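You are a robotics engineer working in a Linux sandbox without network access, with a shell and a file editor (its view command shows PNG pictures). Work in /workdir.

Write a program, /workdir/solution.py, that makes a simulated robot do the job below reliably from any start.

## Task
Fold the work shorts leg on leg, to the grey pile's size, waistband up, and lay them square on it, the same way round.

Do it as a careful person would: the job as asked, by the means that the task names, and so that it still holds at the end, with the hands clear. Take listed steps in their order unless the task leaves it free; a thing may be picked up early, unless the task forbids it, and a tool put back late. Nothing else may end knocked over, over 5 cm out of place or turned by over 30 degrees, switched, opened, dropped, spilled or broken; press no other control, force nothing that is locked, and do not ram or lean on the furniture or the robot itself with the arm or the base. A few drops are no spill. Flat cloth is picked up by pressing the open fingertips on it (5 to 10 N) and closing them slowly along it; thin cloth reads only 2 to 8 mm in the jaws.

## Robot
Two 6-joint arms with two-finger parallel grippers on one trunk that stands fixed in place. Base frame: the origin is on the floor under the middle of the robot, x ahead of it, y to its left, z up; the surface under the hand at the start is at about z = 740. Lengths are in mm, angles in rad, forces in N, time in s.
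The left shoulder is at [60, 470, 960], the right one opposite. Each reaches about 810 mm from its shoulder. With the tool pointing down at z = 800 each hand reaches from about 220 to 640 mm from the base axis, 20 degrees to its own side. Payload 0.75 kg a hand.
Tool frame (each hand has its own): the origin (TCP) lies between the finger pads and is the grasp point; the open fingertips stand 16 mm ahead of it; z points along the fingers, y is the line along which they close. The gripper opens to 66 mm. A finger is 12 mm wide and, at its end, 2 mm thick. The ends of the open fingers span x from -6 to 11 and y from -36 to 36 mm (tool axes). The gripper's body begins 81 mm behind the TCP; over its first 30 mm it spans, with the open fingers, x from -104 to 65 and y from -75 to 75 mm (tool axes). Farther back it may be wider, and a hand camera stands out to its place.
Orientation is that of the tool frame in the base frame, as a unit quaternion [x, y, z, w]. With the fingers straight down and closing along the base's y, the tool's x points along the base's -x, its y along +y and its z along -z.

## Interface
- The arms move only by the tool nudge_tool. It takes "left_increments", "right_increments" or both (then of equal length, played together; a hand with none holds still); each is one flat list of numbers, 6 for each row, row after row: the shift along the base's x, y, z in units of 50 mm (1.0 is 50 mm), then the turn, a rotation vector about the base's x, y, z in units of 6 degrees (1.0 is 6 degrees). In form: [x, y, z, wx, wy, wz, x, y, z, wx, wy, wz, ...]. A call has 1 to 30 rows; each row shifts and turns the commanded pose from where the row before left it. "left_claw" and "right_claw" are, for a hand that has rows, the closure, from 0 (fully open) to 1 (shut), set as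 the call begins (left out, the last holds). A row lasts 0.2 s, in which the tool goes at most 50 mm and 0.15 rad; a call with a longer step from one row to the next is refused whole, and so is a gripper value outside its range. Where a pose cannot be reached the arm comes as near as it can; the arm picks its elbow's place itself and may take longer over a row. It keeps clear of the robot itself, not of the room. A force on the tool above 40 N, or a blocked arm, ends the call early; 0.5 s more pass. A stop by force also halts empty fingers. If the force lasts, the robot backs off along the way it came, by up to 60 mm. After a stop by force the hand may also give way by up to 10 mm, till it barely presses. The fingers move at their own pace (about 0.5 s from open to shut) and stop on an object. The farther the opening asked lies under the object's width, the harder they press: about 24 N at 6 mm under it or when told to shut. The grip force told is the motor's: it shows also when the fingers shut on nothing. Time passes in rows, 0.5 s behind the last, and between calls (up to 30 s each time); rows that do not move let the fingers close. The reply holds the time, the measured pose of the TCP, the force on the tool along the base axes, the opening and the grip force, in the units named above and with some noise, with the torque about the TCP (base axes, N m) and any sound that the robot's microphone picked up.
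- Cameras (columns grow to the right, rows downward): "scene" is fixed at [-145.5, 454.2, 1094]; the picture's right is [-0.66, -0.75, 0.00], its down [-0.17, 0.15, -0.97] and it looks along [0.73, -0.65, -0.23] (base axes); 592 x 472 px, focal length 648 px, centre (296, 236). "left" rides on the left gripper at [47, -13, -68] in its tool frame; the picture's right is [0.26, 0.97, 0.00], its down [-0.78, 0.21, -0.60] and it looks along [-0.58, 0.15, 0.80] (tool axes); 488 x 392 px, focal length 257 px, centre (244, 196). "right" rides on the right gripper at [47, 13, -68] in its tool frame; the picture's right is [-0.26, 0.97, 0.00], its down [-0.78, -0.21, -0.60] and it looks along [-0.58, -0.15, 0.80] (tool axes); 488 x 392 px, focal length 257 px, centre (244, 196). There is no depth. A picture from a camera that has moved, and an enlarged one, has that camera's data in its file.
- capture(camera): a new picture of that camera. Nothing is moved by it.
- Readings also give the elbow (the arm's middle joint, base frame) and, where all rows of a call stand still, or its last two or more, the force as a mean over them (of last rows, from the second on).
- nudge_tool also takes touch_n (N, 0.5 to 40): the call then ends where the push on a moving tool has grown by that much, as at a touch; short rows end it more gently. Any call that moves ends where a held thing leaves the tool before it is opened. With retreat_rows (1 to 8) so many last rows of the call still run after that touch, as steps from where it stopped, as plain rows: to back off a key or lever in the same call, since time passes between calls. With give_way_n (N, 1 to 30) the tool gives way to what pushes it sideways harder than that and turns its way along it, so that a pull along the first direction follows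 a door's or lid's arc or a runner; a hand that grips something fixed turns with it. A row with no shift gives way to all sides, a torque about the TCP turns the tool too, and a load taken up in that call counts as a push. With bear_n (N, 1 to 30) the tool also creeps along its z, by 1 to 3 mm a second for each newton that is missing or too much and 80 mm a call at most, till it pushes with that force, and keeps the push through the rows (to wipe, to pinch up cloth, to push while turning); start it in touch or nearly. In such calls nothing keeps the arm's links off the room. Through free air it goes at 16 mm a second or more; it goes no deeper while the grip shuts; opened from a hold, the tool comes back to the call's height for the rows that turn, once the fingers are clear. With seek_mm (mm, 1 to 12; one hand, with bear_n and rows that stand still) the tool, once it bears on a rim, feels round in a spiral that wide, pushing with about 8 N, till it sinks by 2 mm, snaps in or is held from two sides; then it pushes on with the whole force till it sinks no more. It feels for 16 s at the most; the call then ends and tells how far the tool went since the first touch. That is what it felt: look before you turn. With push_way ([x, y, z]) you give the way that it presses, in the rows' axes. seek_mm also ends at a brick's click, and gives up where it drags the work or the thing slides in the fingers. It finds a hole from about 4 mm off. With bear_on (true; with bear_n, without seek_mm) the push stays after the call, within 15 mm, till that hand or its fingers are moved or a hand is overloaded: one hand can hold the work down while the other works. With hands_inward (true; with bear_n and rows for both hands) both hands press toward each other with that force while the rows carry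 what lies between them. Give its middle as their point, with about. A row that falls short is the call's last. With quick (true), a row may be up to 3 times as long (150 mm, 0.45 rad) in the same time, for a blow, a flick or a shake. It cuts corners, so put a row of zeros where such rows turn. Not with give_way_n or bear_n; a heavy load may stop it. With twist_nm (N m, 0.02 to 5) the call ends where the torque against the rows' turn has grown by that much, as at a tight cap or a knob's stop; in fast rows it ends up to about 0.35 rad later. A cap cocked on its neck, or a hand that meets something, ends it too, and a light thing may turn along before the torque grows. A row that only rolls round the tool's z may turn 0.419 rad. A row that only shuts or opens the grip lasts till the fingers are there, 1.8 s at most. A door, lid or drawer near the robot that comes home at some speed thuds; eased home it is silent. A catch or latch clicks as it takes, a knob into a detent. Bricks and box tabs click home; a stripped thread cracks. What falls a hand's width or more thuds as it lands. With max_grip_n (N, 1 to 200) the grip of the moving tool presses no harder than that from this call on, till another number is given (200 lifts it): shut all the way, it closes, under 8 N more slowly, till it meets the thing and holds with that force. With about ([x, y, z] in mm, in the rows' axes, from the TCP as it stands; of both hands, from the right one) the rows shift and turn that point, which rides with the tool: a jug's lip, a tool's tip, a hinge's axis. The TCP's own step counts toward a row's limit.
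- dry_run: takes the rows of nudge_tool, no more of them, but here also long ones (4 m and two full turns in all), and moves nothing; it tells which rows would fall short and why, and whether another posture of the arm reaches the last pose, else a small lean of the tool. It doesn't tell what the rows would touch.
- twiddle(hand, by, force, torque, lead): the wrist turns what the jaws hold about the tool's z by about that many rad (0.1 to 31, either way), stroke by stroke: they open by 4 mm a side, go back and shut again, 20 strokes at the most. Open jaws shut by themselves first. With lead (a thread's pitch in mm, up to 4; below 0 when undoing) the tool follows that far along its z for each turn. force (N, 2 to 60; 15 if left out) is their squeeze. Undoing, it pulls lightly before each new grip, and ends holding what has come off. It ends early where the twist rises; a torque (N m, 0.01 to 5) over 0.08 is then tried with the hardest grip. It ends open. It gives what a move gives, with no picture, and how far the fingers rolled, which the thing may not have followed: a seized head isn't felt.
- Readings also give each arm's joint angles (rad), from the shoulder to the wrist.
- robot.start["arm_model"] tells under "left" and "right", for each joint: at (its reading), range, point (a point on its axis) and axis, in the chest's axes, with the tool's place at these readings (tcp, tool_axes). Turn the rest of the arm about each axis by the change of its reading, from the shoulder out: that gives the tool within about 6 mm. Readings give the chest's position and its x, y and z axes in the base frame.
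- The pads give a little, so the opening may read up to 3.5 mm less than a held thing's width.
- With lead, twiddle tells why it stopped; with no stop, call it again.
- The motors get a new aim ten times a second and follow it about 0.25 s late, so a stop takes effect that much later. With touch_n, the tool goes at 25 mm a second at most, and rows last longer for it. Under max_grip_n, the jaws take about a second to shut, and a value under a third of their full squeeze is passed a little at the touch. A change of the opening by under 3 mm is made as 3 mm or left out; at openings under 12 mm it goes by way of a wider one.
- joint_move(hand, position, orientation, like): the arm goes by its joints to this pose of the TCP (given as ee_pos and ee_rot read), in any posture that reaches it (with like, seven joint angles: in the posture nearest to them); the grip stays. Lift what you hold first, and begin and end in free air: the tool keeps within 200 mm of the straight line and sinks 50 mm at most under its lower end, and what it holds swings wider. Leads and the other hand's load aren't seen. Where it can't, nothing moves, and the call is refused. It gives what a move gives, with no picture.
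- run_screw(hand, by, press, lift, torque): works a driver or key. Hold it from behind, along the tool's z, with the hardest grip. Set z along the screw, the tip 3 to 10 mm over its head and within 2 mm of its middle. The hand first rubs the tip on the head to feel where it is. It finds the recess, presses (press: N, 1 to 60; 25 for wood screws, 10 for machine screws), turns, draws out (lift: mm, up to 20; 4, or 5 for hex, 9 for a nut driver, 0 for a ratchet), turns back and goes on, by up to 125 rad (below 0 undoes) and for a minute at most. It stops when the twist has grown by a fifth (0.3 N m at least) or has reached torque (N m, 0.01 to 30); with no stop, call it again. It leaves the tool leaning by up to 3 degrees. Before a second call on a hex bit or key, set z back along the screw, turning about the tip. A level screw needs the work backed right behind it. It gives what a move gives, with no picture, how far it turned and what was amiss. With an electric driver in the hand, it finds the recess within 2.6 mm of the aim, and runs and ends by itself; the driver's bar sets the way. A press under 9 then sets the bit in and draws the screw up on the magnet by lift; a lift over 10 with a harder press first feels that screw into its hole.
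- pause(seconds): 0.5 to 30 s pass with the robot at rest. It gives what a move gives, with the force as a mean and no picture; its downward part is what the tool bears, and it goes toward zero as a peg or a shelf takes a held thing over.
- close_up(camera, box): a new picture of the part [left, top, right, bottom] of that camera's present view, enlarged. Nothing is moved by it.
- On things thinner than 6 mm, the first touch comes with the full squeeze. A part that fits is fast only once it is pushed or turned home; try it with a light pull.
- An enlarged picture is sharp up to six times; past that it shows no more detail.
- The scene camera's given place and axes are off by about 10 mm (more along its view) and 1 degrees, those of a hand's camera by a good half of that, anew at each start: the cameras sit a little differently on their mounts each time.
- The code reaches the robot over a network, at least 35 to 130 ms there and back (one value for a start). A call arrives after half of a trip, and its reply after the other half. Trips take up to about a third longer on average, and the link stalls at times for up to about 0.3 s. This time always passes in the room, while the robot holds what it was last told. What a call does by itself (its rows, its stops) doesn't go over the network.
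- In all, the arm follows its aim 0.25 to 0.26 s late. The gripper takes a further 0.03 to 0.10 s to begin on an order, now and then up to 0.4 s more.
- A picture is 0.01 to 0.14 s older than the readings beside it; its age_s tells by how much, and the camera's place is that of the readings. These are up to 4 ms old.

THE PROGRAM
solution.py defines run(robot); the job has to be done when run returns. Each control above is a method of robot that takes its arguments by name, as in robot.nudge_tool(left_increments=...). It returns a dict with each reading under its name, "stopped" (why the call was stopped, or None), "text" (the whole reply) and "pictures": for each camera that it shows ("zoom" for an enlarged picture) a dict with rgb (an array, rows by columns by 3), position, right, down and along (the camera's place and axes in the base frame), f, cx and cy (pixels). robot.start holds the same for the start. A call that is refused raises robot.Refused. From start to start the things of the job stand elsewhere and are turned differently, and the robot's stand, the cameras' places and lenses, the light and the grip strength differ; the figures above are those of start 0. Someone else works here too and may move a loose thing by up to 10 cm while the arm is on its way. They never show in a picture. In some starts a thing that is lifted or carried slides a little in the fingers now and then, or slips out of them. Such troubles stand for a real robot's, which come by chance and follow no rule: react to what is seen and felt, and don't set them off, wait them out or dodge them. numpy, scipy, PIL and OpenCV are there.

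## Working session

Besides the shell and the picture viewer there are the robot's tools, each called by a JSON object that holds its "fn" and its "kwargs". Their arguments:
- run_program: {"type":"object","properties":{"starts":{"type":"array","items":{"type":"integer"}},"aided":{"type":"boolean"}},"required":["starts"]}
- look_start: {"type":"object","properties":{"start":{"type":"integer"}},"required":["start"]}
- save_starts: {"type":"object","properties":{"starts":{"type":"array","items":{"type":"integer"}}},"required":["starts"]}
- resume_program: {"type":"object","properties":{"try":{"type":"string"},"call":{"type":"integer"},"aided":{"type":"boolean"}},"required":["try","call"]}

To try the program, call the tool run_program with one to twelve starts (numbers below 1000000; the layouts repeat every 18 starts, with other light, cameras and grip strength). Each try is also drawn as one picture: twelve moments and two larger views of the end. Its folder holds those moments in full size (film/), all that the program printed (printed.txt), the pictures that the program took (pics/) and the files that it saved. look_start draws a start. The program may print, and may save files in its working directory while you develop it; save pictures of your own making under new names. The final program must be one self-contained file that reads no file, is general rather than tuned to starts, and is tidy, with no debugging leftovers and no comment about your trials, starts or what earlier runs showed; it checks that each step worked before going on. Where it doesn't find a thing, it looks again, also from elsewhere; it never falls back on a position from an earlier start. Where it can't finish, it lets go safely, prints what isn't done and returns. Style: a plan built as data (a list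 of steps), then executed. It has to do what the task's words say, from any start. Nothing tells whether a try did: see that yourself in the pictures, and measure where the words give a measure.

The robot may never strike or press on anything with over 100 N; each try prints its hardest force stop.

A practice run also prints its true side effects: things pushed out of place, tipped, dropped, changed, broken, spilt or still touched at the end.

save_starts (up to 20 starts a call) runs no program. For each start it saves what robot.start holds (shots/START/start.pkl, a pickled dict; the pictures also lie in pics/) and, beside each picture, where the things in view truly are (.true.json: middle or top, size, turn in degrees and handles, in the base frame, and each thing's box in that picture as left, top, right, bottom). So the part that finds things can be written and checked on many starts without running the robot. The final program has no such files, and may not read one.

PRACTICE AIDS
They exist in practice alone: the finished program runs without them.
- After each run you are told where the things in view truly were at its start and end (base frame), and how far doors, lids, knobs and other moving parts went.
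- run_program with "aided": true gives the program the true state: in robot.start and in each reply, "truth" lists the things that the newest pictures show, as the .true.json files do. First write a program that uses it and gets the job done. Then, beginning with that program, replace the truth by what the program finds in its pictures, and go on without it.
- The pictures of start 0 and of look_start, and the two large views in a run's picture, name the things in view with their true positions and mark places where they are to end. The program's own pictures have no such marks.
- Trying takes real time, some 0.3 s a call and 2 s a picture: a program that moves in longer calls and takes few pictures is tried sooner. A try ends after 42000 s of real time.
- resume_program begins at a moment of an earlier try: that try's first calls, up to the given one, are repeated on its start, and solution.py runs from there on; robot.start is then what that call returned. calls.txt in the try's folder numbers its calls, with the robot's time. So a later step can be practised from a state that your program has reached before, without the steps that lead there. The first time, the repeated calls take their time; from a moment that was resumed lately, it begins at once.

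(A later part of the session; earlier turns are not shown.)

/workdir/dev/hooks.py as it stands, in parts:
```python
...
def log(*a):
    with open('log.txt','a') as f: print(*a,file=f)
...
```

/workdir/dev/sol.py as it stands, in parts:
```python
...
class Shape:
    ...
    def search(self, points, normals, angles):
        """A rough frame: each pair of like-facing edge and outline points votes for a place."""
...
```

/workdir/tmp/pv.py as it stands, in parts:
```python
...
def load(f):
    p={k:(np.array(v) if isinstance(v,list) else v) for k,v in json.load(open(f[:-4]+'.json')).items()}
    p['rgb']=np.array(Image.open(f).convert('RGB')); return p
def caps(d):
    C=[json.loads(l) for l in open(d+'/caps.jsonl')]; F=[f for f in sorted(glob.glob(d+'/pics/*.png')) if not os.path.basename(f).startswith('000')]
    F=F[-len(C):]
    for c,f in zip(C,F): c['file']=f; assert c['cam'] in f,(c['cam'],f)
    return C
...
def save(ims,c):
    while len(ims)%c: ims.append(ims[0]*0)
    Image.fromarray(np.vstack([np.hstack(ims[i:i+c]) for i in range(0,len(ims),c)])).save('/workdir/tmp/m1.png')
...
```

{"fn": "run_program", "kwargs": {"starts": [347,348,349,350,351,352,353,354,355,356,358,364], "aided": true}}

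```text
start 347: the program ran to its end; ended at 326 s after 201 calls; force stops 0; side effects: shorts pile was pushed out of place; picture: runs/090_start347/film.png
truly, at the start (base frame, mm): work shorts middle [473.0, 50.0, 743.0], its own corners (two of the hem, then the upper outer ends) [[235.0, -267.0, 746.0], [235.0, 367.0, 746.0], [715.0, 248.0, 747.0], [714.0, -145.0, 750.0]], the middle of its top edge [715.0, 50.0, 743.0], 100% lying open; scrap tray middle [330.0, -370.0, 756.0], turned -90.0 degrees; folded shorts middle [402.0, 530.0, 764.0], turned -87.0 degrees; folded shorts middle [396.0, 536.0, 748.0], turned -89.0 degrees
truly, at the end (base frame, mm): work shorts middle [386.0, 170.0, 782.0], its own corners (two of the hem, then the upper outer ends) [[432.0, -13.0, 781.0], [488.0, 20.0, 784.0], [524.0, 103.0, 775.0], [533.0, 104.0, 791.0]], the middle of its top edge [537.0, 298.0, 782.0], 31% lying open; worn gear middle [355.0, -510.0, 782.0], turned -90.0 degrees; ratchet cover middle [355.0, -523.0, 780.0], turned -90.0 degrees; scrap tray middle [330.0, -370.0, 756.0], turned -90.0 degrees; worn pawl middle [355.0, -542.0, 778.0], turned -90.0 degrees; folded shorts middle [406.0, 152.0, 764.0], turned -92.0 degrees; folded shorts middle [401.0, 159.0, 748.0], turned -92.0 degrees; new gear middle [550.0, -480.0, 765.0], turned -70.0 degrees; new pawl middle [519.0, -569.0, 761.0], turned -55.0 degrees

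start 348: the program ran to its end; ended at 334 s after 211 calls; force stops 0; side effects: shorts pile was pushed out of place; picture: runs/090_start348/film.png
truly, at the start (base frame, mm): work shorts middle [423.0, 100.0, 743.0], its own corners (two of the hem, then the upper outer ends) [[185.0, -217.0, 746.0], [185.0, 417.0, 746.0], [665.0, 298.0, 747.0], [664.0, -95.0, 750.0]], the middle of its top edge [665.0, 100.0, 743.0], 100% lying open; scrap tray middle [280.0, -320.0, 756.0], turned -90.0 degrees
truly, at the end (base frame, mm): work shorts middle [372.0, 144.0, 783.0], its own corners (two of the hem, then the upper outer ends) [[437.0, -26.0, 773.0], [465.0, -7.0, 789.0], [519.0, 100.0, 773.0], [526.0, 90.0, 792.0]], the middle of its top edge [515.0, 284.0, 792.0], 31% lying open; ratchet cover middle [305.0, -473.0, 780.0], turned -90.0 degrees; worn gear middle [305.0, -460.0, 782.0], turned -90.0 degrees; worn pawl middle [305.0, -492.0, 778.0], turned -90.0 degrees; scrap tray middle [280.0, -320.0, 756.0], turned -90.0 degrees; new gear middle [500.0, -430.0, 765.0], turned -70.0 degrees; folded shorts middle [398.0, 125.0, 764.0], turned -85.0 degrees; new pawl middle [469.0, -519.0, 761.0], turned -55.0 degrees; folded shorts middle [395.0, 132.0, 748.0], turned -85.0 degrees; leaflet middle [717.0, -536.0, 873.0], turned -91.0 degrees

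start 349: the program ran to its end; ended at 301 s after 199 calls; force stops 0; side effects: shorts pile was pushed out of place; picture: runs/090_start349/film.png
truly, at the start (base frame, mm): work shorts middle [473.0, -50.0, 743.0], its own corners (two of the hem, then the upper outer ends) [[235.0, -367.0, 746.0], [235.0, 267.0, 746.0], [715.0, 148.0, 747.0], [714.0, -245.0, 750.0]], the middle of its top edge [715.0, -50.0, 743.0], 100% lying open; scrap tray middle [330.0, -470.0, 756.0], turned -90.0 degrees; folded shorts middle [415.0, 436.0, 764.0], turned -84.0 degrees; folded shorts middle [408.0, 441.0, 748.0], turned -86.0 degrees; worn gear middle [355.0, -610.0, 782.0], turned -90.0 degrees
truly, at the end (base frame, mm): work shorts middle [404.0, 185.0, 782.0], its own corners (two of the hem, then the upper outer ends) [[454.0, 6.0, 779.0], [493.0, 36.0, 774.0], [542.0, 111.0, 769.0], [543.0, 108.0, 791.0]], the middle of its top edge [561.0, 302.0, 777.0], 31% lying open; folded shorts middle [404.0, 162.0, 764.0], turned -95.0 degrees; folded shorts middle [401.0, 170.0, 748.0], turned -97.0 degrees; scrap tray middle [330.0, -470.0, 756.0], turned -90.0 degrees; worn gear middle [355.0, -610.0, 782.0], turned -90.0 degrees; ratchet cover middle [355.0, -623.0, 780.0], turned -90.0 degrees; worn pawl middle [355.0, -642.0, 778.0], turned -90.0 degrees; new gear middle [550.0, -580.0, 765.0], turned -70.0 degrees

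start 350: the program ran to its end; ended at 323 s after 210 calls; force stops 0; side effects: shorts pile was pushed out of place; picture: runs/090_start350/film.png
truly, at the start (base frame, mm): work shorts middle [423.0, 0.0, 743.0], its own corners (two of the hem, then the upper outer ends) [[185.0, -317.0, 746.0], [185.0, 317.0, 746.0], [665.0, 198.0, 747.0], [664.0, -195.0, 750.0]], the middle of its top edge [665.0, 0.0, 743.0], 100% lying open; scrap tray middle [280.0, -420.0, 756.0], turned -90.0 degrees
truly, at the end (base frame, mm): work shorts middle [345.0, 154.0, 783.0], its own corners (two of the hem, then the upper outer ends) [[453.0, -13.0, 778.0], [464.0, 38.0, 784.0], [485.0, 121.0, 773.0], [491.0, 107.0, 792.0]], the middle of its top edge [468.0, 289.0, 803.0], 30% lying open; scrap tray middle [280.0, -420.0, 756.0], turned -90.0 degrees; folded shorts middle [389.0, 136.0, 764.0], turned -84.0 degrees; worn gear middle [305.0, -560.0, 782.0], turned -90.0 degrees; ratchet cover middle [305.0, -573.0, 780.0], turned -90.0 degrees; folded shorts middle [383.0, 143.0, 748.0], turned -85.0 degrees; worn pawl middle [305.0, -592.0, 778.0], turned -90.0 degrees; new gear middle [500.0, -530.0, 765.0], turned -70.0 degrees
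Not done: the shorts lie on the pile, but not square within its edges.

start 351: the program ran to its end; ended at 307 s after 202 calls; force stops 0; side effects: shorts pile was pushed out of place; picture: runs/090_start351/film.png
truly, at the start (base frame, mm): work shorts middle [473.0, -50.0, 743.0], its own corners (two of the hem, then the upper outer ends) [[235.0, -367.0, 746.0], [235.0, 267.0, 746.0], [715.0, 148.0, 747.0], [714.0, -245.0, 750.0]], the middle of its top edge [715.0, -50.0, 743.0], 100% lying open; scrap tray middle [330.0, -470.0, 756.0], turned -90.0 degrees
truly, at the end (base frame, mm): work shorts middle [354.0, 172.0, 782.0], its own corners (two of the hem, then the upper outer ends) [[439.0, 11.0, 776.0], [454.0, 39.0, 792.0], [508.0, 122.0, 773.0], [500.0, 100.0, 783.0]], the middle of its top edge [499.0, 292.0, 797.0], 31% lying open; scrap tray middle [330.0, -470.0, 756.0], turned -90.0 degrees; folded shorts middle [396.0, 146.0, 764.0], turned -89.0 degrees; folded shorts middle [393.0, 153.0, 748.0], turned -89.0 degrees; worn gear middle [355.0, -610.0, 782.0], turned -90.0 degrees; ratchet cover middle [355.0, -623.0, 780.0], turned -90.0 degrees; worn pawl middle [355.0, -642.0, 778.0], turned -90.0 degrees; new gear middle [550.0, -580.0, 765.0], turned -70.0 degrees
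Not done: the shorts lie on the pile, but not square within its edges.

start 352: the program ran to its end; ended at 316 s after 203 calls; force stops 0; side effects: shorts pile was pushed out of place; picture: runs/090_start352/film.png
truly, at the start (base frame, mm): work shorts middle [423.0, 0.0, 743.0], its own corners (two of the hem, then the upper outer ends) [[185.0, -317.0, 746.0], [185.0, 317.0, 746.0], [665.0, 198.0, 747.0], [664.0, -195.0, 750.0]], the middle of its top edge [665.0, 0.0, 743.0], 100% lying open; folded shorts middle [370.0, 494.0, 764.0], turned -94.0 degrees; folded shorts middle [364.0, 500.0, 748.0], turned -97.0 degrees; scrap tray middle [280.0, -420.0, 756.0], turned -90.0 degrees
truly, at the end (base frame, mm): work shorts middle [379.0, 156.0, 783.0], its own corners (two of the hem, then the upper outer ends) [[461.0, -15.0, 776.0], [489.0, 18.0, 785.0], [537.0, 128.0, 768.0], [531.0, 107.0, 784.0]], the middle of its top edge [511.0, 300.0, 788.0], 32% lying open; scrap tray middle [280.0, -420.0, 756.0], turned -90.0 degrees; worn gear middle [305.0, -560.0, 782.0], turned -90.0 degrees; ratchet cover middle [305.0, -573.0, 780.0], turned -90.0 degrees; folded shorts middle [394.0, 133.0, 764.0], turned -85.0 degrees; worn pawl middle [305.0, -592.0, 778.0], turned -90.0 degrees; folded shorts middle [391.0, 140.0, 748.0], turned -85.0 degrees; new gear middle [500.0, -530.0, 765.0], turned -70.0 degrees; new pawl middle [469.0, -619.0, 761.0], turned -55.0 degrees

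start 353: the program ran to its end; ended at 303 s after 203 calls; force stops 0; side effects: shorts pile was pushed out of place; picture: runs/090_start353/film.png
truly, at the start (base frame, mm): work shorts middle [423.0, 0.0, 743.0], its own corners (two of the hem, then the upper outer ends) [[185.0, -317.0, 746.0], [185.0, 317.0, 746.0], [665.0, 198.0, 747.0], [664.0, -195.0, 750.0]], the middle of its top edge [665.0, 0.0, 743.0], 100% lying open; scrap tray middle [280.0, -420.0, 756.0], turned -90.0 degrees
truly, at the end (base frame, mm): work shorts middle [376.0, 159.0, 783.0], its own corners (two of the hem, then the upper outer ends) [[454.0, -1.0, 779.0], [495.0, 29.0, 778.0], [526.0, 110.0, 770.0], [527.0, 106.0, 793.0]], the middle of its top edge [515.0, 298.0, 777.0], 31% lying open; scrap tray middle [280.0, -420.0, 756.0], turned -90.0 degrees; worn gear middle [305.0, -560.0, 782.0], turned -90.0 degrees; ratchet cover middle [305.0, -573.0, 780.0], turned -90.0 degrees; worn pawl middle [305.0, -592.0, 778.0], turned -90.0 degrees; new gear middle [500.0, -530.0, 765.0], turned -70.0 degrees; new pawl middle [469.0, -619.0, 761.0], turned -55.0 degrees

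start 354: the program ran to its end; ended at 153 s after 106 calls; force stops 0; side effects: none; picture: runs/090_start354/film.png
truly, at the start (base frame, mm): work shorts middle [423.0, -50.0, 743.0], its own corners (two of the hem, then the upper outer ends) [[185.0, -367.0, 746.0], [185.0, 267.0, 746.0], [665.0, 148.0, 747.0], [664.0, -245.0, 750.0]], the middle of its top edge [665.0, -50.0, 743.0], 100% lying open; scrap tray middle [280.0, -470.0, 756.0], turned -90.0 degrees; folded shorts middle [374.0, 437.0, 764.0], turned -93.0 degrees
truly, at the end (base frame, mm): work shorts middle [497.0, 58.0, 749.0], its own corners (two of the hem, then the upper outer ends) [[505.0, -83.0, 744.0], [395.0, -237.0, 743.0], [658.0, 168.0, 743.0], [671.0, 246.0, 748.0]], the middle of its top edge [519.0, 309.0, 745.0], 53% lying open; scrap tray middle [280.0, -470.0, 756.0], turned -90.0 degrees; worn gear middle [305.0, -610.0, 782.0], turned -90.0 degrees; ratchet cover middle [305.0, -623.0, 780.0], turned -90.0 degrees; worn pawl middle [305.0, -642.0, 778.0], turned -90.0 degrees; new gear middle [500.0, -580.0, 765.0], turned -70.0 degrees; new pawl middle [469.0, -669.0, 761.0], turned -55.0 degrees
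FAIL lay leg on leg the legs do not lie on each other

start 355: the program ran to its end; ended at 317 s after 205 calls; force stops 0; side effects: shorts pile was pushed out of place; picture: runs/090_start355/film.png
truly, at the start (base frame, mm): work shorts middle [423.0, 0.0, 743.0], its own corners (two of the hem, then the upper outer ends) [[185.0, -317.0, 746.0], [185.0, 317.0, 746.0], [665.0, 198.0, 747.0], [664.0, -195.0, 750.0]], the middle of its top edge [665.0, 0.0, 743.0], 100% lying open; scrap tray middle [280.0, -420.0, 756.0], turned -90.0 degrees; folded shorts middle [336.0, 491.0, 764.0], turned -88.0 degrees; folded shorts middle [329.0, 496.0, 748.0], turned -91.0 degrees; worn gear middle [305.0, -560.0, 782.0], turned -90.0 degrees; new gear middle [500.0, -530.0, 765.0], turned -70.0 degrees; ratchet cover middle [305.0, -573.0, 780.0], turned -90.0 degrees
truly, at the end (base frame, mm): work shorts middle [369.0, 152.0, 782.0], its own corners (two of the hem, then the upper outer ends) [[455.0, 15.0, 774.0], [472.0, 24.0, 783.0], [518.0, 98.0, 771.0], [519.0, 88.0, 801.0]], the middle of its top edge [512.0, 282.0, 788.0], 30% lying open; folded shorts middle [387.0, 139.0, 764.0], turned -83.0 degrees; scrap tray middle [280.0, -420.0, 756.0], turned -90.0 degrees; worn gear middle [305.0, -560.0, 782.0], turned -90.0 degrees; ratchet cover middle [305.0, -573.0, 780.0], turned -90.0 degrees; worn pawl middle [305.0, -592.0, 778.0], turned -90.0 degrees; new gear middle [500.0, -530.0, 765.0], turned -70.0 degrees; new pawl middle [469.0, -619.0, 761.0], turned -55.0 degrees

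start 356: the program ran to its end; ended at 337 s after 210 calls; force stops 0; side effects: shorts pile was pushed out of place; picture: runs/090_start356/film.png
truly, at the start (base frame, mm): work shorts middle [473.0, -50.0, 743.0], its own corners (two of the hem, then the upper outer ends) [[235.0, -367.0, 746.0], [235.0, 267.0, 746.0], [715.0, 148.0, 747.0], [714.0, -245.0, 750.0]], the middle of its top edge [715.0, -50.0, 743.0], 100% lying open; scrap tray middle [330.0, -470.0, 756.0], turned -90.0 degrees; folded shorts middle [398.0, 431.0, 764.0], turned -86.0 degrees; folded shorts middle [392.0, 436.0, 748.0], turned -88.0 degrees
truly, at the end (base frame, mm): work shorts middle [377.0, 160.0, 782.0], its own corners (two of the hem, then the upper outer ends) [[438.0, -2.0, 781.0], [457.0, 18.0, 792.0], [514.0, 94.0, 773.0], [529.0, 75.0, 788.0]], the middle of its top edge [537.0, 271.0, 787.0], 31% lying open; folded shorts middle [403.0, 147.0, 764.0], turned -89.0 degrees; scrap tray middle [330.0, -470.0, 756.0], turned -90.0 degrees; folded shorts middle [399.0, 154.0, 748.0], turned -90.0 degrees; worn gear middle [355.0, -610.0, 782.0], turned -90.0 degrees; ratchet cover middle [355.0, -623.0, 780.0], turned -90.0 degrees; worn pawl middle [355.0, -642.0, 778.0], turned -90.0 degrees; new gear middle [550.0, -580.0, 765.0], turned -70.0 degrees

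start 358: the program ran to its end; ended at 316 s after 204 calls; force stops 0; side effects: shorts pile was pushed out of place; picture: runs/090_start358/film.png
truly, at the start (base frame, mm): work shorts middle [473.0, -50.0, 743.0], its own corners (two of the hem, then the upper outer ends) [[235.0, -367.0, 746.0], [235.0, 267.0, 746.0], [715.0, 148.0, 747.0], [714.0, -245.0, 750.0]], the middle of its top edge [715.0, -50.0, 743.0], 100% lying open; scrap tray middle [330.0, -470.0, 756.0], turned -90.0 degrees
truly, at the end (base frame, mm): work shorts middle [398.0, 194.0, 782.0], its own corners (two of the hem, then the upper outer ends) [[457.0, 26.0, 777.0], [485.0, 46.0, 785.0], [550.0, 136.0, 770.0], [545.0, 123.0, 791.0]], the middle of its top edge [556.0, 316.0, 784.0], 31% lying open; scrap tray middle [330.0, -470.0, 756.0], turned -90.0 degrees; folded shorts middle [411.0, 159.0, 764.0], turned -93.0 degrees; worn gear middle [355.0, -610.0, 782.0], turned -90.0 degrees; ratchet cover middle [355.0, -623.0, 780.0], turned -90.0 degrees; worn pawl middle [355.0, -642.0, 778.0], turned -90.0 degrees; new gear middle [550.0, -580.0, 765.0], turned -70.0 degrees

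start 364: the program ran to its end; ended at 325 s after 212 calls; force stops 0; side effects: shorts pile was pushed out of place; picture: runs/090_start364/film.png
truly, at the start (base frame, mm): work shorts middle [473.0, 50.0, 743.0], its own corners (two of the hem, then the upper outer ends) [[235.0, -267.0, 746.0], [235.0, 367.0, 746.0], [715.0, 248.0, 747.0], [714.0, -145.0, 750.0]], the middle of its top edge [715.0, 50.0, 743.0], 100% lying open; folded shorts middle [501.0, 531.0, 764.0], turned -90.0 degrees; folded shorts middle [495.0, 536.0, 748.0], turned -92.0 degrees; scrap tray middle [330.0, -370.0, 756.0], turned -90.0 degrees
truly, at the end (base frame, mm): work shorts middle [396.0, 198.0, 782.0], its own corners (two of the hem, then the upper outer ends) [[393.0, 6.0, 775.0], [432.0, 22.0, 786.0], [520.0, 106.0, 774.0], [533.0, 97.0, 787.0]], the middle of its top edge [581.0, 287.0, 785.0], 32% lying open; worn gear middle [355.0, -510.0, 782.0], turned -90.0 degrees; ratchet cover middle [355.0, -523.0, 780.0], turned -90.0 degrees; scrap tray middle [330.0, -370.0, 756.0], turned -90.0 degrees; worn pawl middle [355.0, -542.0, 778.0], turned -90.0 degrees; folded shorts middle [412.0, 176.0, 764.0], turned -105.0 degrees; folded shorts middle [409.0, 185.0, 748.0], turned -106.0 degrees; new gear middle [550.0, -480.0, 765.0], turned -70.0 degrees; new pawl middle [519.0, -569.0, 761.0], turned -55.0 degrees
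```

```bash
cd /workdir && cp dev/sol.py solution.py; for d in runs/090_*; do echo $d $(grep -B2 rightstays $d/log.txt | grep -v '^#' | grep -o "250) .*\|rightstays [A-Za-z]*" | cut -c6-16 | tr '\n' ' ') $(grep -o "250) .*" $d/log.txt | cut -c5-11) $(grep -c UNPINCH $d/log.txt) $(grep "FAIL\|CRASH" $d/log.txt); grep PAT $d/log.txt; done
```

```text
runs/090_start347 -239.680829 stays False -254.1 -239.6 0
   PAT a      fold [[-138, -134], [-132, 145]] hem [[32, -164], [87, -129]] neck [126, 150] wx [120, 129] top 813.0
   PAT press  fold [[-138, -134], [-131, 146]] hem [[32, -164], [87, -129]] neck [126, 150] wx [120, 129] top 812.0
   PAT stroke fold [[-139, -134], [-133, 145]] hem [[32, -164], [87, -129]] neck [126, 150] wx [120, 129] top 811.0
runs/090_start348 -251.866884 stays False -270.8 -251.8 0
   PAT a      fold [[-144, -129], [-129, 153]] hem [[26, -154], [55, -137]] neck [130, 148] wx [118, 124] top 816.0
   PAT press  fold [[-144, -129], [-130, 153]] hem [[26, -154], [55, -137]] neck [130, 148] wx [118, 124] top 814.0
   PAT stroke fold [[-144, -129], [-131, 153]] hem [[26, -154], [55, -137]] neck [130, 148] wx [118, 124] top 812.0
runs/090_start349 -252.691258 stays False -271.8 -252.6 0
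   PAT a      fold [[-122, -121], [-116, 154]] hem [[63, -151], [100, -118]] neck [143, 153] wx [142, 143] top 807.0
   PAT press  fold [[-122, -121], [-116, 153]] hem [[63, -151], [100, -118]] neck [143, 153] wx [142, 143] top 805.0
   PAT stroke fold [[-122, -121], [-116, 154]] hem [[63, -151], [100, -118]] neck [144, 153] wx [142, 143] top 806.0
runs/090_start350 -258.502751 stays False -280.9 -258.5 0
   PAT a      fold [[-124, -138], [-125, 149]] hem [[51, -158], [71, -110]] neck [135, 139] wx [102, 133] top 813.0
   PAT press  fold [[-142, -120], [-126, 153]] hem [[50, -158], [70, -109]] neck [135, 138] wx [102, 130] top 810.0
   PAT stroke fold [[-154, -127], [-156, 150]] hem [[48, -155], [64, -105]] neck [95, 144] wx [94, 98] top 808.0
runs/090_start351 -247.789343 stays False -265.1 -247.7 0
   PAT a      fold [[-130, -131], [-148, 151]] hem [[42, -136], [58, -108]] neck [125, 147] wx [116, 124] top 819.0
   PAT press  fold [[-131, -131], [-149, 151]] hem [[42, -136], [58, -108]] neck [125, 146] wx [116, 121] top 813.0
   PAT stroke fold [[-159, -118], [-162, 152]] hem [[41, -136], [56, -108]] neck [106, 144] wx [112, 103] top 803.0
runs/090_start352 -250.353069 stays False -267.4 -250.3 0
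   PAT a      fold [[-137, -114], [-129, 151]] hem [[54, -153], [85, -123]] neck [135, 155] wx [143, 137] top 807.0
   PAT press  fold [[-137, -114], [-129, 152]] hem [[54, -153], [85, -123]] neck [135, 155] wx [143, 136] top 805.0
   PAT stroke fold [[-140, -116], [-132, 150]] hem [[54, -153], [85, -123]] neck [131, 156] wx [142, 134] top 804.0
runs/090_start353 -254.031635 stays False -271.3 -254.0 0
   PAT a      fold [[-133, -120], [-119, 156]] hem [[56, -144], [99, -118]] neck [142, 148] wx [137, 138] top 808.0
   PAT press  fold [[-132, -120], [-119, 155]] hem [[56, -144], [99, -118]] neck [142, 148] wx [138, 138] top 808.0
   PAT stroke fold [[-134, -120], [-120, 155]] hem [[56, -144], [99, -118]] neck [142, 148] wx [137, 138] top 806.0
runs/090_start354 -275.660323 stays False -289.4 -275.6 0 FAIL the legs do not lie on each other
runs/090_start355 -258.534980 stays False -275.9 -258.5 0
   PAT a      fold [[-141, -117], [-135, 134]] hem [[52, -131], [70, -125]] neck [142, 130] wx [125, 127] top 815.0
   PAT press  fold [[-142, -118], [-134, 136]] hem [[52, -131], [70, -125]] neck [142, 130] wx [125, 127] top 813.0
   PAT stroke fold [[-143, -118], [-136, 139]] hem [[52, -131], [70, -125]] neck [141, 127] wx [125, 125] top 812.0
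runs/090_start356 -265.015276 stays False -284.0 -265.0 0
   PAT a      fold [[-141, -128], [-125, 154]] hem [[32, -151], [53, -130]] neck [137, 122] wx [110, 127] top 811.0
   PAT press  fold [[-142, -129], [-127, 157]] hem [[32, -151], [52, -130]] neck [137, 122] wx [110, 125] top 808.0
   PAT stroke fold [[-142, -130], [-127, 157]] hem [[32, -150], [52, -130]] neck [136, 122] wx [110, 125] top 807.0
runs/090_start358 -260.833472 stays False -281.6 -260.8 0
   PAT a      fold [[-132, -116], [-128, 160]] hem [[53, -130], [80, -109]] neck [138, 164] wx [140, 138] top 815.0
   PAT press  fold [[-134, -116], [-130, 160]] hem [[53, -130], [80, -109]] neck [138, 164] wx [140, 137] top 811.0
   PAT stroke fold [[-137, -116], [-133, 160]] hem [[53, -130], [80, -109]] neck [137, 164] wx [140, 136] top 808.0
runs/090_start364 -248.055227 stays False -264.3 -248.0 0
   PAT a      fold [[-135, -146], [-128, 151]] hem [[26, -169], [59, -144]] neck [136, 149] wx [122, 139] top 815.0
   PAT press  fold [[-143, -140], [-131, 151]] hem [[26, -169], [59, -144]] neck [135, 151] wx [122, 137] top 807.0
   PAT stroke fold [[-144, -140], [-131, 151]] hem [[26, -169], [59, -144]] neck [135, 151] wx [122, 137] top 807.0
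```

```bash
cd /workdir; sed -n '/STEP 2/,/FAIL/p' runs/090_start354/log.txt | grep -v settled | cut -c1-165 | grep -v " j  " | sed -n '6,200p'
```

```text
#29 t=40 n bear_n=7 l [229.   32.9 743.6] F=[-1.  3. 13.] w=66.0 g=0.1 roll=-0.3 M=0.13 
#30 t=42 n bear_n=7 l [233.7 -32.3 744.1] F=[-2.  7.  8.] w=65.8 g=0.0 roll=0.2 M=-0.25 
#31 t=44 n  l [231.2 -24.9 844.4] F=[ 0. -0. -2.] w=66.0 g=0.0 
   CYC slid left 85 -71 -65
STEP 3 pinch_hem after call 31
   EDGE (1, 1, (15, 115), 260) 245.98821073898438
   CYC left edge 246.0 w 66.0 [[2, -318], [-35, 240]]
#35 t=50 n right_claw=0.0 r [228.7 -73.8 794.3] F=[-0.  0.  2.] w=66.0 g=0.1 
#36 t=50 n  r [226.4 -77.  756.7] F=[0. 1. 1.] w=66.0 g=0.0 
   lowered True
#37 t=54 n bear_n=18 r [227.2 -76.3 743.1] F=[-0. -4. 16.] w=66.0 g=0.0 roll=0.6 M=-0.61 
#38 t=55 n bear_n=18 r [227.3 -76.1 742.6] F=[-3. -7. 19.] w=65.8 g=0.0 roll=-0.6 M=0.08 
#39 t=59 n right_claw=1,bear_n=18,max_grip_n=19 r [228.7 -72.4 743. ] F=[-0. -3. 19.] w=5.5 g=19.5 roll=0.0 M=-0.17 
#40 t=60 n right_claw=1,max_grip_n=18 r [228.7 -72.4 743. ] F=[-1. -1. 20.] w=5.5 g=19.8 
#41 t=61 n right_claw=1,max_grip_n=200 r [228.7 -72.4 743. ] F=[-2. -3. 19.] w=4.7 g=33.0 
#42 t=63 n  r [225.9 -80.7 766.1] F=[ 2.  4. -2.] w=4.4 g=33.0 
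#43 t=64 n  r [227.1 -75.6 786.1] F=[ 2.  1. -3.] w=4.4 g=32.6 
#44 t=65 n right_claw=1,max_grip_n=18 r [227.  -75.7 786.6] F=[ 1.  1. -3.] w=4.9 g=18.7 
#45 t=66 n right_claw=1,max_grip_n=200 r [227.7 -76.  786.5] F=[ 1.  1. -3.] w=4.4 g=32.8 
   PICKED [4.4]
#47 t=69 n left_claw=0.0 l [231.8 109.1 794.6] F=[ 1. -0.  2.] w=66.0 g=0.1 
#48 t=70 n  l [229.  114.4 757.3] F=[ 1. -2.  2.] w=66.0 g=0.0 
   lowered True
#49 t=73 n bear_n=6 l [228.2 114.6 743.4] F=[-1.  3. 13.] w=66.0 g=0.0 roll=-0.6 M=0.32 
#50 t=74 n bear_n=6 l [226.8 136.8 743.2] F=[ 1. -7.  8.] w=65.5 g=0.1 roll=-0.5 M=0.10 
#51 t=76 n bear_n=6 l [228.6 143.2 743.2] F=[ 0. -8.  7.] w=65.8 g=0.1 roll=-0.4 M=0.06 
#52 t=77 n  l [227.3 156.1 851.4] F=[ 0. -1. -2.] w=66.0 g=0.0 
   CYC slid left 165 30 29
#53 t=79 n right_claw=1,max_grip_n=18 r [226.6 -74.1 789.3] F=[ 0.  1. -1.] w=4.9 g=18.8 
#54 t=80 n right_claw=1,max_grip_n=200 r [226.6 -73.9 789.5] F=[ 1.  2. -2.] w=4.4 g=32.8 
   EDGE (1, 1, (15, 115), 260) 226.69505264528453
   CYC left edge 226.7 w 4.4 [[-13, -279], [-52, 203]]
   EDGE (1, -1, (15, 115), -250) -289.40249733166746
#59 t=87 n  r [225.9 -74.7 833.7] F=[ 0.  1. -3.] w=4.4 g=33.3 
   EDGE (1, -1, (15, 115), -250) -275.6603239426366
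   CYC rightstays False 834 [[-28, -256], [-63, 172]]
STEP 4 lift_hem after call 60
#62 t=93 n  r [ 238.6   22.8 1019.2] F=[-1. -3. -3.] w=4.4 g=32.8 
   TRUTH the hem [[186, 135, 803], [245, 92, 773], [503, 159, 746], [445, -223, 749]] neck [504.0, -37.0, 742.0] top 1034.0 open 0.37 piles [(374.0, 437.0, -3.0), (3
STEP 5 pinch_waistband after call 63
   NECK (503,-42,-15.0)
   TRUTH  [[176, 125, 800], [227, 79, 771], [503, 159, 746], [445, -223, 749]] neck [504.0, -37.0, 742.0] top 1034.0 open 0.37 piles [(374.0, 437.0, -3.0), (368.0, 4
#66 t=96 n  r [ 263.2   24.4 1002.5] F=[ 1.  1. -1.] w=4.4 g=32.7 
#68 t=99 n left_claw=0.25 l [475.8 -37.1 796. ] F=[ 0. -1.  1.] w=49.9 g=0.2 
#69 t=100 n  l [472.5 -31.7 751.3] F=[-4.  6.  2.] w=49.9 g=0.0 
#70 t=101 n  l [473.6 -32.7 752.5] F=[-3.  4.  1.] w=49.9 g=0.0 
#71 t=101 n  l [475.5 -35.4 759.1] F=[-6.  8.  1.] w=49.9 g=0.0 
#72 t=102 n  l [475.4 -35.6 757.7] F=[-2.  3.  1.] w=49.9 g=0.0 
   lowered True
#73 t=105 n bear_n=16 l [480.5 -43.  746.9] F=[-5.  6. 18.] w=49.1 g=0.2 roll=-0.9 M=0.35 
#74 t=107 n bear_n=16 l [480.9 -43.7 746.8] F=[-4.  7. 16.] w=49.1 g=0.1 roll=-0.2 M=-0.09 
#75 t=110 n left_claw=1,bear_n=16,max_grip_n=19 l [481.4 -47.2 746.9] F=[-2.  1. 16.] w=5.7 g=20.6 roll=-0.9 M=0.02 
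#76 t=111 n left_claw=1,max_grip_n=18 l [481.3 -47.2 746.9] F=[-2.  2. 16.] w=5.7 g=20.3 
#77 t=112 n left_claw=1,max_grip_n=200 l [481.3 -47.2 746.9] F=[-2.  2. 18.] w=5.2 g=33.0 
#78 t=113 n  l [471.5 -33.3 748.6] F=[ 5. -7. -2.] w=5.2 g=33.4 
#79 t=114 n  l [479.4 -43.1 782.5] F=[ 1. -2. -2.] w=5.2 g=32.7 
#80 t=116 n left_claw=1,max_grip_n=18 l [481.5 -45.4 789.1] F=[-1.  1. -1.] w=5.7 g=18.1 
#81 t=116 n left_claw=1,max_grip_n=200 l [481.6 -45.5 789.4] F=[ 1. -2. -2.] w=5.2 g=33.4 
   PICKED [5.2]
   TRUTH the hem [[185, 117, 778], [253, 81, 749], [510, 130, 745], [462, -200, 749]] neck [507.0, -50.0, 799.0] top 1013.0 open 0.36 piles [(374.0, 437.0, -3.0), (3
STEP 6 lay_leg_on_leg after call 82
#83 t=123 n  l [ 695.   102.2 1135.1] F=[-8.  2. -4.] w=4.9 g=33.2 r [ 514.2 -237.9 1029.2] F=[-4. -2. -2.] w=3.9 g=33.2 
#84 t=124 n left_claw=1,max_grip_n=18 l [ 695.4  102.7 1135.2] F=[-6.  2. -3.] w=5.2 g=18.0 r [ 514.9 -237.5 1028. ] F=[2. 2. 2.] w=4.4 g=18.0 
#85 t=125 n left_claw=1,max_grip_n=200 l [ 695.1  102.8 1135.8] F=[-8.  4. -5.] w=4.9 g=32.9 r [ 514.  -236.9 1028. ] F=[-1.  0. -2.] w=3.9 g=32.8 
#86 t=127 n  l [706.5 133.3 999.2] F=[-1. -1.  0.] w=4.9 g=33.3 r [ 530.2 -225.7 1047.5] F=[-5. -1. -4.] w=3.9 g=33.4 
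#87 t=128 n  l [706.6 135.7 983.7] F=[-9.  1. -1.] w=4.9 g=33.1 
#88 t=128 n  l [711.5 138.2 990.1] F=[-8.  0. -2.] w=4.9 g=32.9 
#89 t=130 n  l [712.2 137.9 989.6] F=[-8.  0. -2.] w=4.9 g=32.9 r [ 529.9 -224.5 1047.6] F=[-4. -0. -4.] w=3.9 g=33.3 
   TRUTH the shorts [[511, -96, 746], [506, -247, 790], [684, 132, 801], [738, 157, 834]] neck [727.0, 158.0, 992.0] top 1059.0 open 0.17 piles [(374.0, 437.0, -3.0)
   PROBE hang     waist [-17, 22, -188] [28, -14, -155] neck [24, -4, 2] hem [106, 74, -301] [-30, 11, -257] span 409 w 4.9 3.9
#92 t=136 n  l [530.3 270.4 772.2] F=[ 4. -3. -3.] w=4.7 g=33.0 r [271.  -60.5 785.7] F=[-1. -2.  0.] w=3.9 g=32.8 
#93 t=138 n  l [522.4 274.7 764. ] F=[ 3. -1. -1.] w=4.7 g=32.6 r [252.3 -38.1 753.8] F=[-0. -4.  2.] w=3.9 g=33.3 
#94 t=139 n left_claw=0.6 l [522.  274.7 763.7] F=[ 2. -1. -0.] w=26.8 g=0.0 r [253.1 -38.4 753.2] F=[-0. -1. -0.] w=26.0 g=0.2 
#95 t=140 n  l [503.3 289.8 783.4] F=[ 3. -2. -3.] w=26.8 g=0.1 r [240.5 -10.7 751.4] F=[-2. -5.  1.] w=26.0 g=0.1 
#96 t=142 n  l [501.8 291.  879.3] F=[-0. -1. -3.] w=26.8 g=0.1 r [248.    1.6 857.2] F=[ 0.  2. -2.] w=26.0 g=0.1 
#97 t=143 n left_claw=0 l [502.1 290.8 880.3] F=[ 0. -0. -2.] w=65.8 g=0.0 r [248.2   2.  859.1] F=[-0.  0. -2.] w=66.0 g=0.0 
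   fit green 734 (207,-29,41.7) 0.56
   fit green 1315 (204,-23,41.2) 0.61
   LOCATED green (204,-23,41.2) guess (172,-12,42.0)
   TRUTH  [[505, -83, 744], [395, -237, 743], [658, 168, 743], [671, 246, 748]] neck [519.0, 309.0, 745.0] top 792.0 open 0.53 piles [(374.0, 437.0, -3.0), (368.0, 4
   fit green 1315 (202,-21,41.1) 0.59
FAIL the legs do not lie on each other
```

```bash
cd /workdir && for d in runs/056_* runs/072_* runs/082_* runs/090_*; do echo ${d#runs/} $(head -1 $d/log.txt | cut -d' ' -f2) $(grep "CYC left edge" $d/log.txt | head -2 | sed 's/   CYC left edge//; s/ w 6[56]\.[0-9].*//') $(grep HALVED $d/log.txt | head -1 | sed 's/.*) //; s/ top.*//; s/, / /g'); done | sort -k2,2n
```

```text
056_start233 0 247.6 227.6 w 3.8 [[-28, -260], [-62, 203]] [[4 -317] [8 -308] [468 -182] [477 -187]] neck [470. 7.]
072_start247 0 244.7 228.5 w 3.5 [[-24, -265], [-62, 206]] [[2 -316] [6 -298] [469 -163] [474 -190]] neck [465. 4.]
072_start249 0 241.8 218.5 w 5.3 [[-18, -265], [-52, 189]] [[12 -315] [-1 -291] [462 -181] [482 -187]] neck [472. 4.]
082_start334 0 241.7 228.9 w 5.5 [[-25, -264], [-50, 204]] [[-1 -310] [4 -296] [466 -184] [476 -185]] neck [468. 6.]
082_start337 0 245.5 228.4 w 3.8 [[-26, -269], [-61, 201]] [[6 -298] [4 -297] [465 -167] [475 -185]] neck [470. 7.]
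090_start355 0 245.2 226.0 w 3.3 [[-23, -270], [-53, 201]] [[4 -298] [4 -292] [461 -171] [471 -178]] neck [468. 11.]
072_start246 1 242.4 229.7 w 3.4 [[-13, -280], [-46, 204]] [[14 -313] [-4 -294] [471 -192] [483 -177]] neck [469. 3.]
082_start331 1 242.9 218.6 w 3.6 [[-23, -260], [-67, 189]] [[19 -311] [-2 -289] [464 -182] [480 -170]] neck [471. 8.]
090_start354 1 246.0 226.7 w 4.4 [[-13, -279], [-52, 203]]
056_start223 2 243.0 230.6 w 3.4 [[-28, -261], [-60, 206]] [[0 -293] [3 -296] [467 -178] [473 -181]] neck [471. 8.]
056_start228 2 243.7 219.4 w 6.1 [[-14, -267], [-56, 191]] [[28 -321] [-3 -291] [469 -190] [489 -173]] neck [480. 3.]
056_start232 2 241.4 222.7 w 4.0 [[-24, -263], [-59, 202]] [[6 -311] [7 -298] [475 -180] [475 -188]] neck [475. 6.]
056_start221 3 241.9 229.7 w 3.8 [[-26, -258], [-53, 207]] [[3 -320] [11 -281] [475 -176] [476 -182]] neck [457. 11.]
072_start292 3 245.7 228.3 w 6.5 [[-29, -262], [-62, 208]] [[1 -309] [13 -304] [468 -181] [478 -189]] neck [473. 6.]
082_start332 3 246.6 228.5 w 6.6 [[-35, -262], [-59, 207]] [[-4 -302] [0 -304] [471 -182] [471 -185]] neck [466. 8.]
072_start257 4 248.6 227.9 w 3.6 [[-22, -261], [-55, 205]] [[5 -320] [19 -315] [472 -170] [480 -191]] neck [475. 2.]
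072_start258 4 247.9 234.7 w 6.3 [[-34, -262], [-50, 212]] [[-9 -304] [-10 -306] [462 -192] [468 -194]] neck [463. -1.]
072_start310 4 245.8 229.1 w 3.6 [[-28, -257], [-58, 209]] [[5 -307] [3 -301] [465 -178] [478 -184]] neck [470. 9.]
082_start341 4 246.2 229.4 w 3.9 [[-28, -253], [-60, 209]] [[4 -312] [12 -303] [474 -174] [478 -181]] neck [471. 13.]
090_start364 4 247.1 230.2 w 7.7 [[-29, -258], [-58, 210]] [[-2 -310] [2 -296] [469 -171] [475 -183]] neck [461. 12.]
056_start219 5 244.3 231.3 w 3.3 [[-24, -262], [-46, 211]] [[2 -300] [15 -304] [463 -152] [476 -192]] neck [471. 0.]
056_start229 5 247.5 231.6 w 3.4 [[-23, -268], [-61, 203]] [[10 -302] [2 -296] [460 -176] [480 -176]] neck [467. 12.]
072_start254 5 243.9 228.5 w 7.9 [[-20, -261], [-53, 209]] [[6 -309] [4 -303] [473 -178] [480 -180]] neck [469. 13.]
082_start336 7 241.3 221.9 w 4.5 [[-14, -286], [-57, 201]] [[190 -365] [4 -297] [463 -172] [516 -180]] neck [466. 4.]
090_start356 7 241.7 225.7 w 3.4 [[-27, -263], [-58, 204]] [[1 -293] [5 -296] [471 -167] [473 -182]] neck [466. 9.]
090_start350 9 247.8 216.2 w 5.5 [[-30, -257], [-65, 188]] [[-7 -310] [-4 -276] [454 -176] [468 -177]] neck [456. 5.]
082_start338 10 244.7 233.5 w 7.8 [[-29, -254], [-55, 217]] [[1 -303] [1 -296] [468 -173] [477 -177]] neck [466. 18.]
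090_start349 10 245.0 227.8 w 7.8 [[-28, -265], [-61, 207]] [[0 -308] [-2 -294] [464 -177] [472 -180]] neck [466. 14.]
056_start220 11 246.7 231.8 w 3.5 [[-35, -257], [-58, 209]] [[2 -310] [6 -290] [464 -159] [475 -178]] neck [466. 13.]
056_start222 11 248.4 234.9 w 3.4 [[-30, -261], [-47, 211]] [[-6 -298] [-8 -295] [455 -185] [467 -198]] neck [466. -3.]
082_start330 11 249.0 235.6 w 3.4 [[-30, -259], [-45, 210]] [[-9 -294] [-9 -296] [459 -184] [465 -194]] neck [463. -1.]
082_start335 11 245.2 230.4 w 3.5 [[-26, -267], [-59, 203]] [[1 -298] [0 -291] [460 -160] [471 -190]] neck [463. 4.]
082_start339 11 245.7 231.2 w 3.5 [[-17, -273], [-46, 209]] [[6 -319] [-1 -302] [464 -181] [483 -204]] neck [475. -13.]
082_start346 11 245.0 229.2 w 3.3 [[-27, -258], [-52, 210]] [[4 -300] [7 -297] [463 -165] [474 -182]] neck [471. 12.]
090_start347 11 249.0 229.2 w 3.3 [[-26, -259], [-54, 207]] [[7 -321] [7 -307] [470 -185] [478 -189]] neck [472. 5.]
090_start348 11 248.0 234.1 w 3.4 [[-29, -262], [-47, 210]] [[-7 -295] [-8 -297] [456 -185] [466 -194]] neck [465. -2.]
056_start217 12 245.8 230.8 w 3.8 [[-21, -265], [-51, 206]] [[3 -300] [3 -296] [466 -177] [476 -197]] neck [470. -2.]
056_start216 15 244.3 226.4 w 3.6 [[-29, -268], [-58, 203]] [[-5 -305] [-5 -304] [463 -173] [471 -196]] neck [460. -0.]
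056_start224 15 245.4 227.8 w 3.4 [[-30, -265], [-52, 208]] [[2 -294] [5 -295] [462 -173] [469 -186]] neck [467. 4.]
072_start251 15 248.9 232.1 w 3.6 [[-25, -264], [-60, 207]] [[10 -307] [5 -304] [468 -177] [479 -176]] neck [469. 12.]
072_start248 16 240.3 228.0 w 8.2 [[-26, -263], [-57, 211]] [[2 -305] [9 -293] [477 -157] [477 -180]] neck [467. 14.]
072_start250 16 243.2 225.9 w 3.6 [[-18, -265], [-54, 201]] [[7 -296] [16 -299] [477 -164] [479 -189]] neck [473. 4.]
072_start252 16 246.2 231.1 w 3.4 [[-30, -265], [-56, 204]] [[-4 -299] [-5 -292] [460 -167] [470 -189]] neck [460. 3.]
082_start333 16 246.5 228.1 w 6.1 [[-24, -266], [-55, 205]] [[0 -308] [6 -297] [472 -160] [474 -180]] neck [464. 13.]
090_start351 16 245.8 226.7 w 3.5 [[-28, -262], [-56, 203]] [[2 -307] [3 -285] [472 -168] [476 -190]] neck [474. 1.]
090_start353 16 246.7 225.9 w 6.2 [[-27, -267], [-57, 203]] [[10 -303] [-4 -297] [472 -178] [475 -181]] neck [465. 12.]
090_start358 16 240.9 224.3 w 3.5 [[-18, -266], [-57, 202]] [[11 -309] [6 -297] [469 -182] [480 -184]] neck [476. 8.]
090_start352 17 246.2 229.3 w 5.9 [[-24, -264], [-49, 207]] [[1 -314] [1 -306] [471 -171] [475 -190]] neck [463. 5.]
```

```bash
cd /workdir && cat > tmp/t.py <<'E'
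import re,glob,numpy as np
R=[]
for d in sum([glob.glob('runs/%s_*'%a) for a in ('056','072','082','090')],[]):
    L=open(d+'/log.txt').read(); S=L[L.index('STEP 3'):L.index('STEP 4')]
    n=int(d.split('start')[1]); b=re.findall(r'bear_n=18\S* r \[\s*(\S+)\s+(\S+)\s+(\S+?)\s*\] F=\[(.*?)\] w=(\S+) g=\S+ roll=(\S+) M=(\S+)',S)
    b=b[:next(i for i,x in enumerate(b) if float(x[4])<40)+1]
    c=re.findall(r'CYC left edge \S+ w (\S+) (.*)',S)[1]
    cal=re.search(r'CAL (\(.*?\))',L)[1]
    R.append((n%18,n,cal,'xy %s %s->%s'%(b[0][0],b[0][1],b[-1][1]),'M',*[x[6] for x in b],'roll',*[x[5] for x in b],'w',b[-1][4],c[0],c[1].replace(',','')))
for r in sorted(R):
    if r[0] in (12,13,10,11,6,14,7,16): print(*r)
E
python3 tmp/t.py
```

```text
6 222 (187,100,1.1) xy 232.7 79.6->84.7 M -0.78 -0.30 0.03 roll 1.5 0.2 1.1 w 3.7 3.4 [[-30 -261] [-47 211]]
6 258 (186,100,1.2) xy 232.4 78.4->83.6 M -0.70 -0.15 -0.14 roll 1.1 -0.2 0.6 w 12.5 6.3 [[-34 -262] [-50 212]]
6 330 (186,101,1.1) xy 232.7 80.7->84.7 M -0.82 -0.19 -0.13 roll 1.3 0.1 1.2 w 3.7 3.4 [[-30 -259] [-45 210]]
6 348 (187,100,1.0) xy 233.9 78.2->83.1 M -0.73 0.06 -0.06 roll 1.1 -0.2 0.7 w 3.7 3.4 [[-29 -262] [-47 210]]
7 223 (241,-53,-0.5) xy 284.7 -81.9->-76.3 M -0.55 0.29 -0.07 roll 0.5 -0.4 0.2 w 3.8 3.4 [[-28 -261] [-60 206]]
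7 331 (242,-53,-0.6) xy 285.8 -81.6->-74.8 M -0.55 0.22 -0.02 roll 0.3 -0.5 0.2 w 3.8 3.6 [[-23 -260] [-67 189]]
7 349 (241,-53,-0.4) xy 284.6 -81.7->-76.9 M -0.55 0.49 0.01 roll 0.4 -0.7 -0.2 w 11.7 7.8 [[-28 -265] [-61 207]]
10 334 (182,0,0.2) xy 226.7 -27.3->-23. M -0.51 0.23 0.01 roll 0.5 -0.2 0.3 w 6.2 5.5 [[-25 -264] [-50 204]]
10 352 (182,0,-0.0) xy 226.2 -27.1->-21.6 M -0.47 0.42 -0.12 roll 0.2 -0.5 -0.2 w 6.6 5.9 [[-24 -264] [-49 207]]
11 335 (188,0,-0.3) xy 232.2 -27.1->-22.4 M -0.38 0.23 -0.08 roll 0.5 -0.2 0.5 w 3.8 3.5 [[-26 -267] [-59 203]]
11 353 (187,-1,-0.3) xy 231.6 -28.2->-23.9 M -0.56 0.40 -0.12 roll 0.6 -0.4 0.1 w 6.7 6.2 [[-27 -267] [-57 203]]
12 228 (183,-51,-0.2) xy 228.1 -77.4->-70.6 M -0.66 0.34 0.03 roll 0.7 -0.6 0.3 w 6.6 6.1 [[-14 -267] [-56 191]]
12 246 (184,-50,-0.4) xy 227.2 -77.6->-73.7 M -0.59 0.21 -0.07 roll 0.3 -0.6 -0.2 w 3.8 3.4 [[-13 -280] [-46 204]]
12 336 (186,-51,-0.5) xy 230.7 -78.->-73. M -0.50 0.28 0.00 roll 0.3 -0.5 -0.1 w 5.9 4.5 [[-14 -286] [-57 201]]
12 354 (184,-50,-0.2) xy 227.2 -76.3->-72.4 M -0.61 0.08 -0.17 roll 0.6 -0.6 0.0 w 5.5 4.4 [[-13 -279] [-52 203]]
13 229 (189,-0,-0.7) xy 233.1 -29.7->-23.5 M -0.57 0.36 -0.09 roll 0.4 -0.5 0.2 w 3.6 3.4 [[-23 -268] [-61 203]]
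13 247 (190,0,-1.0) xy 234.4 -27.2->-21.7 M -0.54 0.24 -0.02 roll 0.5 -0.2 0.4 w 4.0 3.5 [[-24 -265] [-62 206]]
13 337 (191,-0,-0.7) xy 236.2 -28.4->-23.9 M -0.46 -0.16 -0.16 roll 0.2 -0.3 0.4 w 8.2 3.8 [[-26 -269] [-61 201]]
13 355 (190,-1,-0.8) xy 234. -30.3->-25.2 M -0.62 0.21 0.03 roll 0.2 -0.6 -0.4 w 5.4 3.3 [[-23 -270] [-53 201]]
14 248 (239,-54,-0.3) xy 282.5 -82.7->-77.3 M -0.62 0.32 -0.10 roll 0.4 -0.6 0.1 w 10.9 8.2 [[-26 -263] [-57 211]]
14 338 (238,-53,-0.3) xy 282.7 -77.4->-72. M -0.45 0.40 0.03 roll 0.1 -0.5 -0.1 w 12.6 7.8 [[-29 -254] [-55 217]]
14 356 (239,-53,-0.2) xy 281.9 -82.1->-79. M -0.46 0.03 0.02 roll 0.4 -0.3 0.2 w 3.7 3.4 [[-27 -263] [-58 204]]
16 232 (235,-53,-0.6) xy 279.3 -83.1->-79.5 M -0.44 0.13 -0.02 roll 0.2 -0.2 0.1 w 9.2 4.0 [[-24 -263] [-59 202]]
16 250 (233,-53,-0.7) xy 274.8 -80.6->-76.6 M -0.35 0.31 -0.14 roll 0.2 -0.3 0.1 w 4.0 3.6 [[-18 -265] [-54 201]]
16 358 (234,-52,-0.8) xy 277.2 -80.->-76.3 M -0.45 0.13 -0.18 roll 0.4 -0.3 0.3 w 3.8 3.5 [[-18 -266] [-57 202]]
```

```bash
cd /workdir && cat > tmp/t.py <<'E'
import sys,pickle; sys.path.insert(0,'tmp')
from pv import *
ims=[]
for d in ('runs/090_start354','runs/090_start353'):
    C=caps(d); P=[c for c in C if c['step']=='pinch_hem']
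    for c in (C[1],P[1],P[2],P[3]):
        im=load(c['file'])['rgb']; ims.append((255*(im/255)**.7).astype('u1'))
save(ims,4)
E
python3 tmp/t.py
```

```text
(no output)
```

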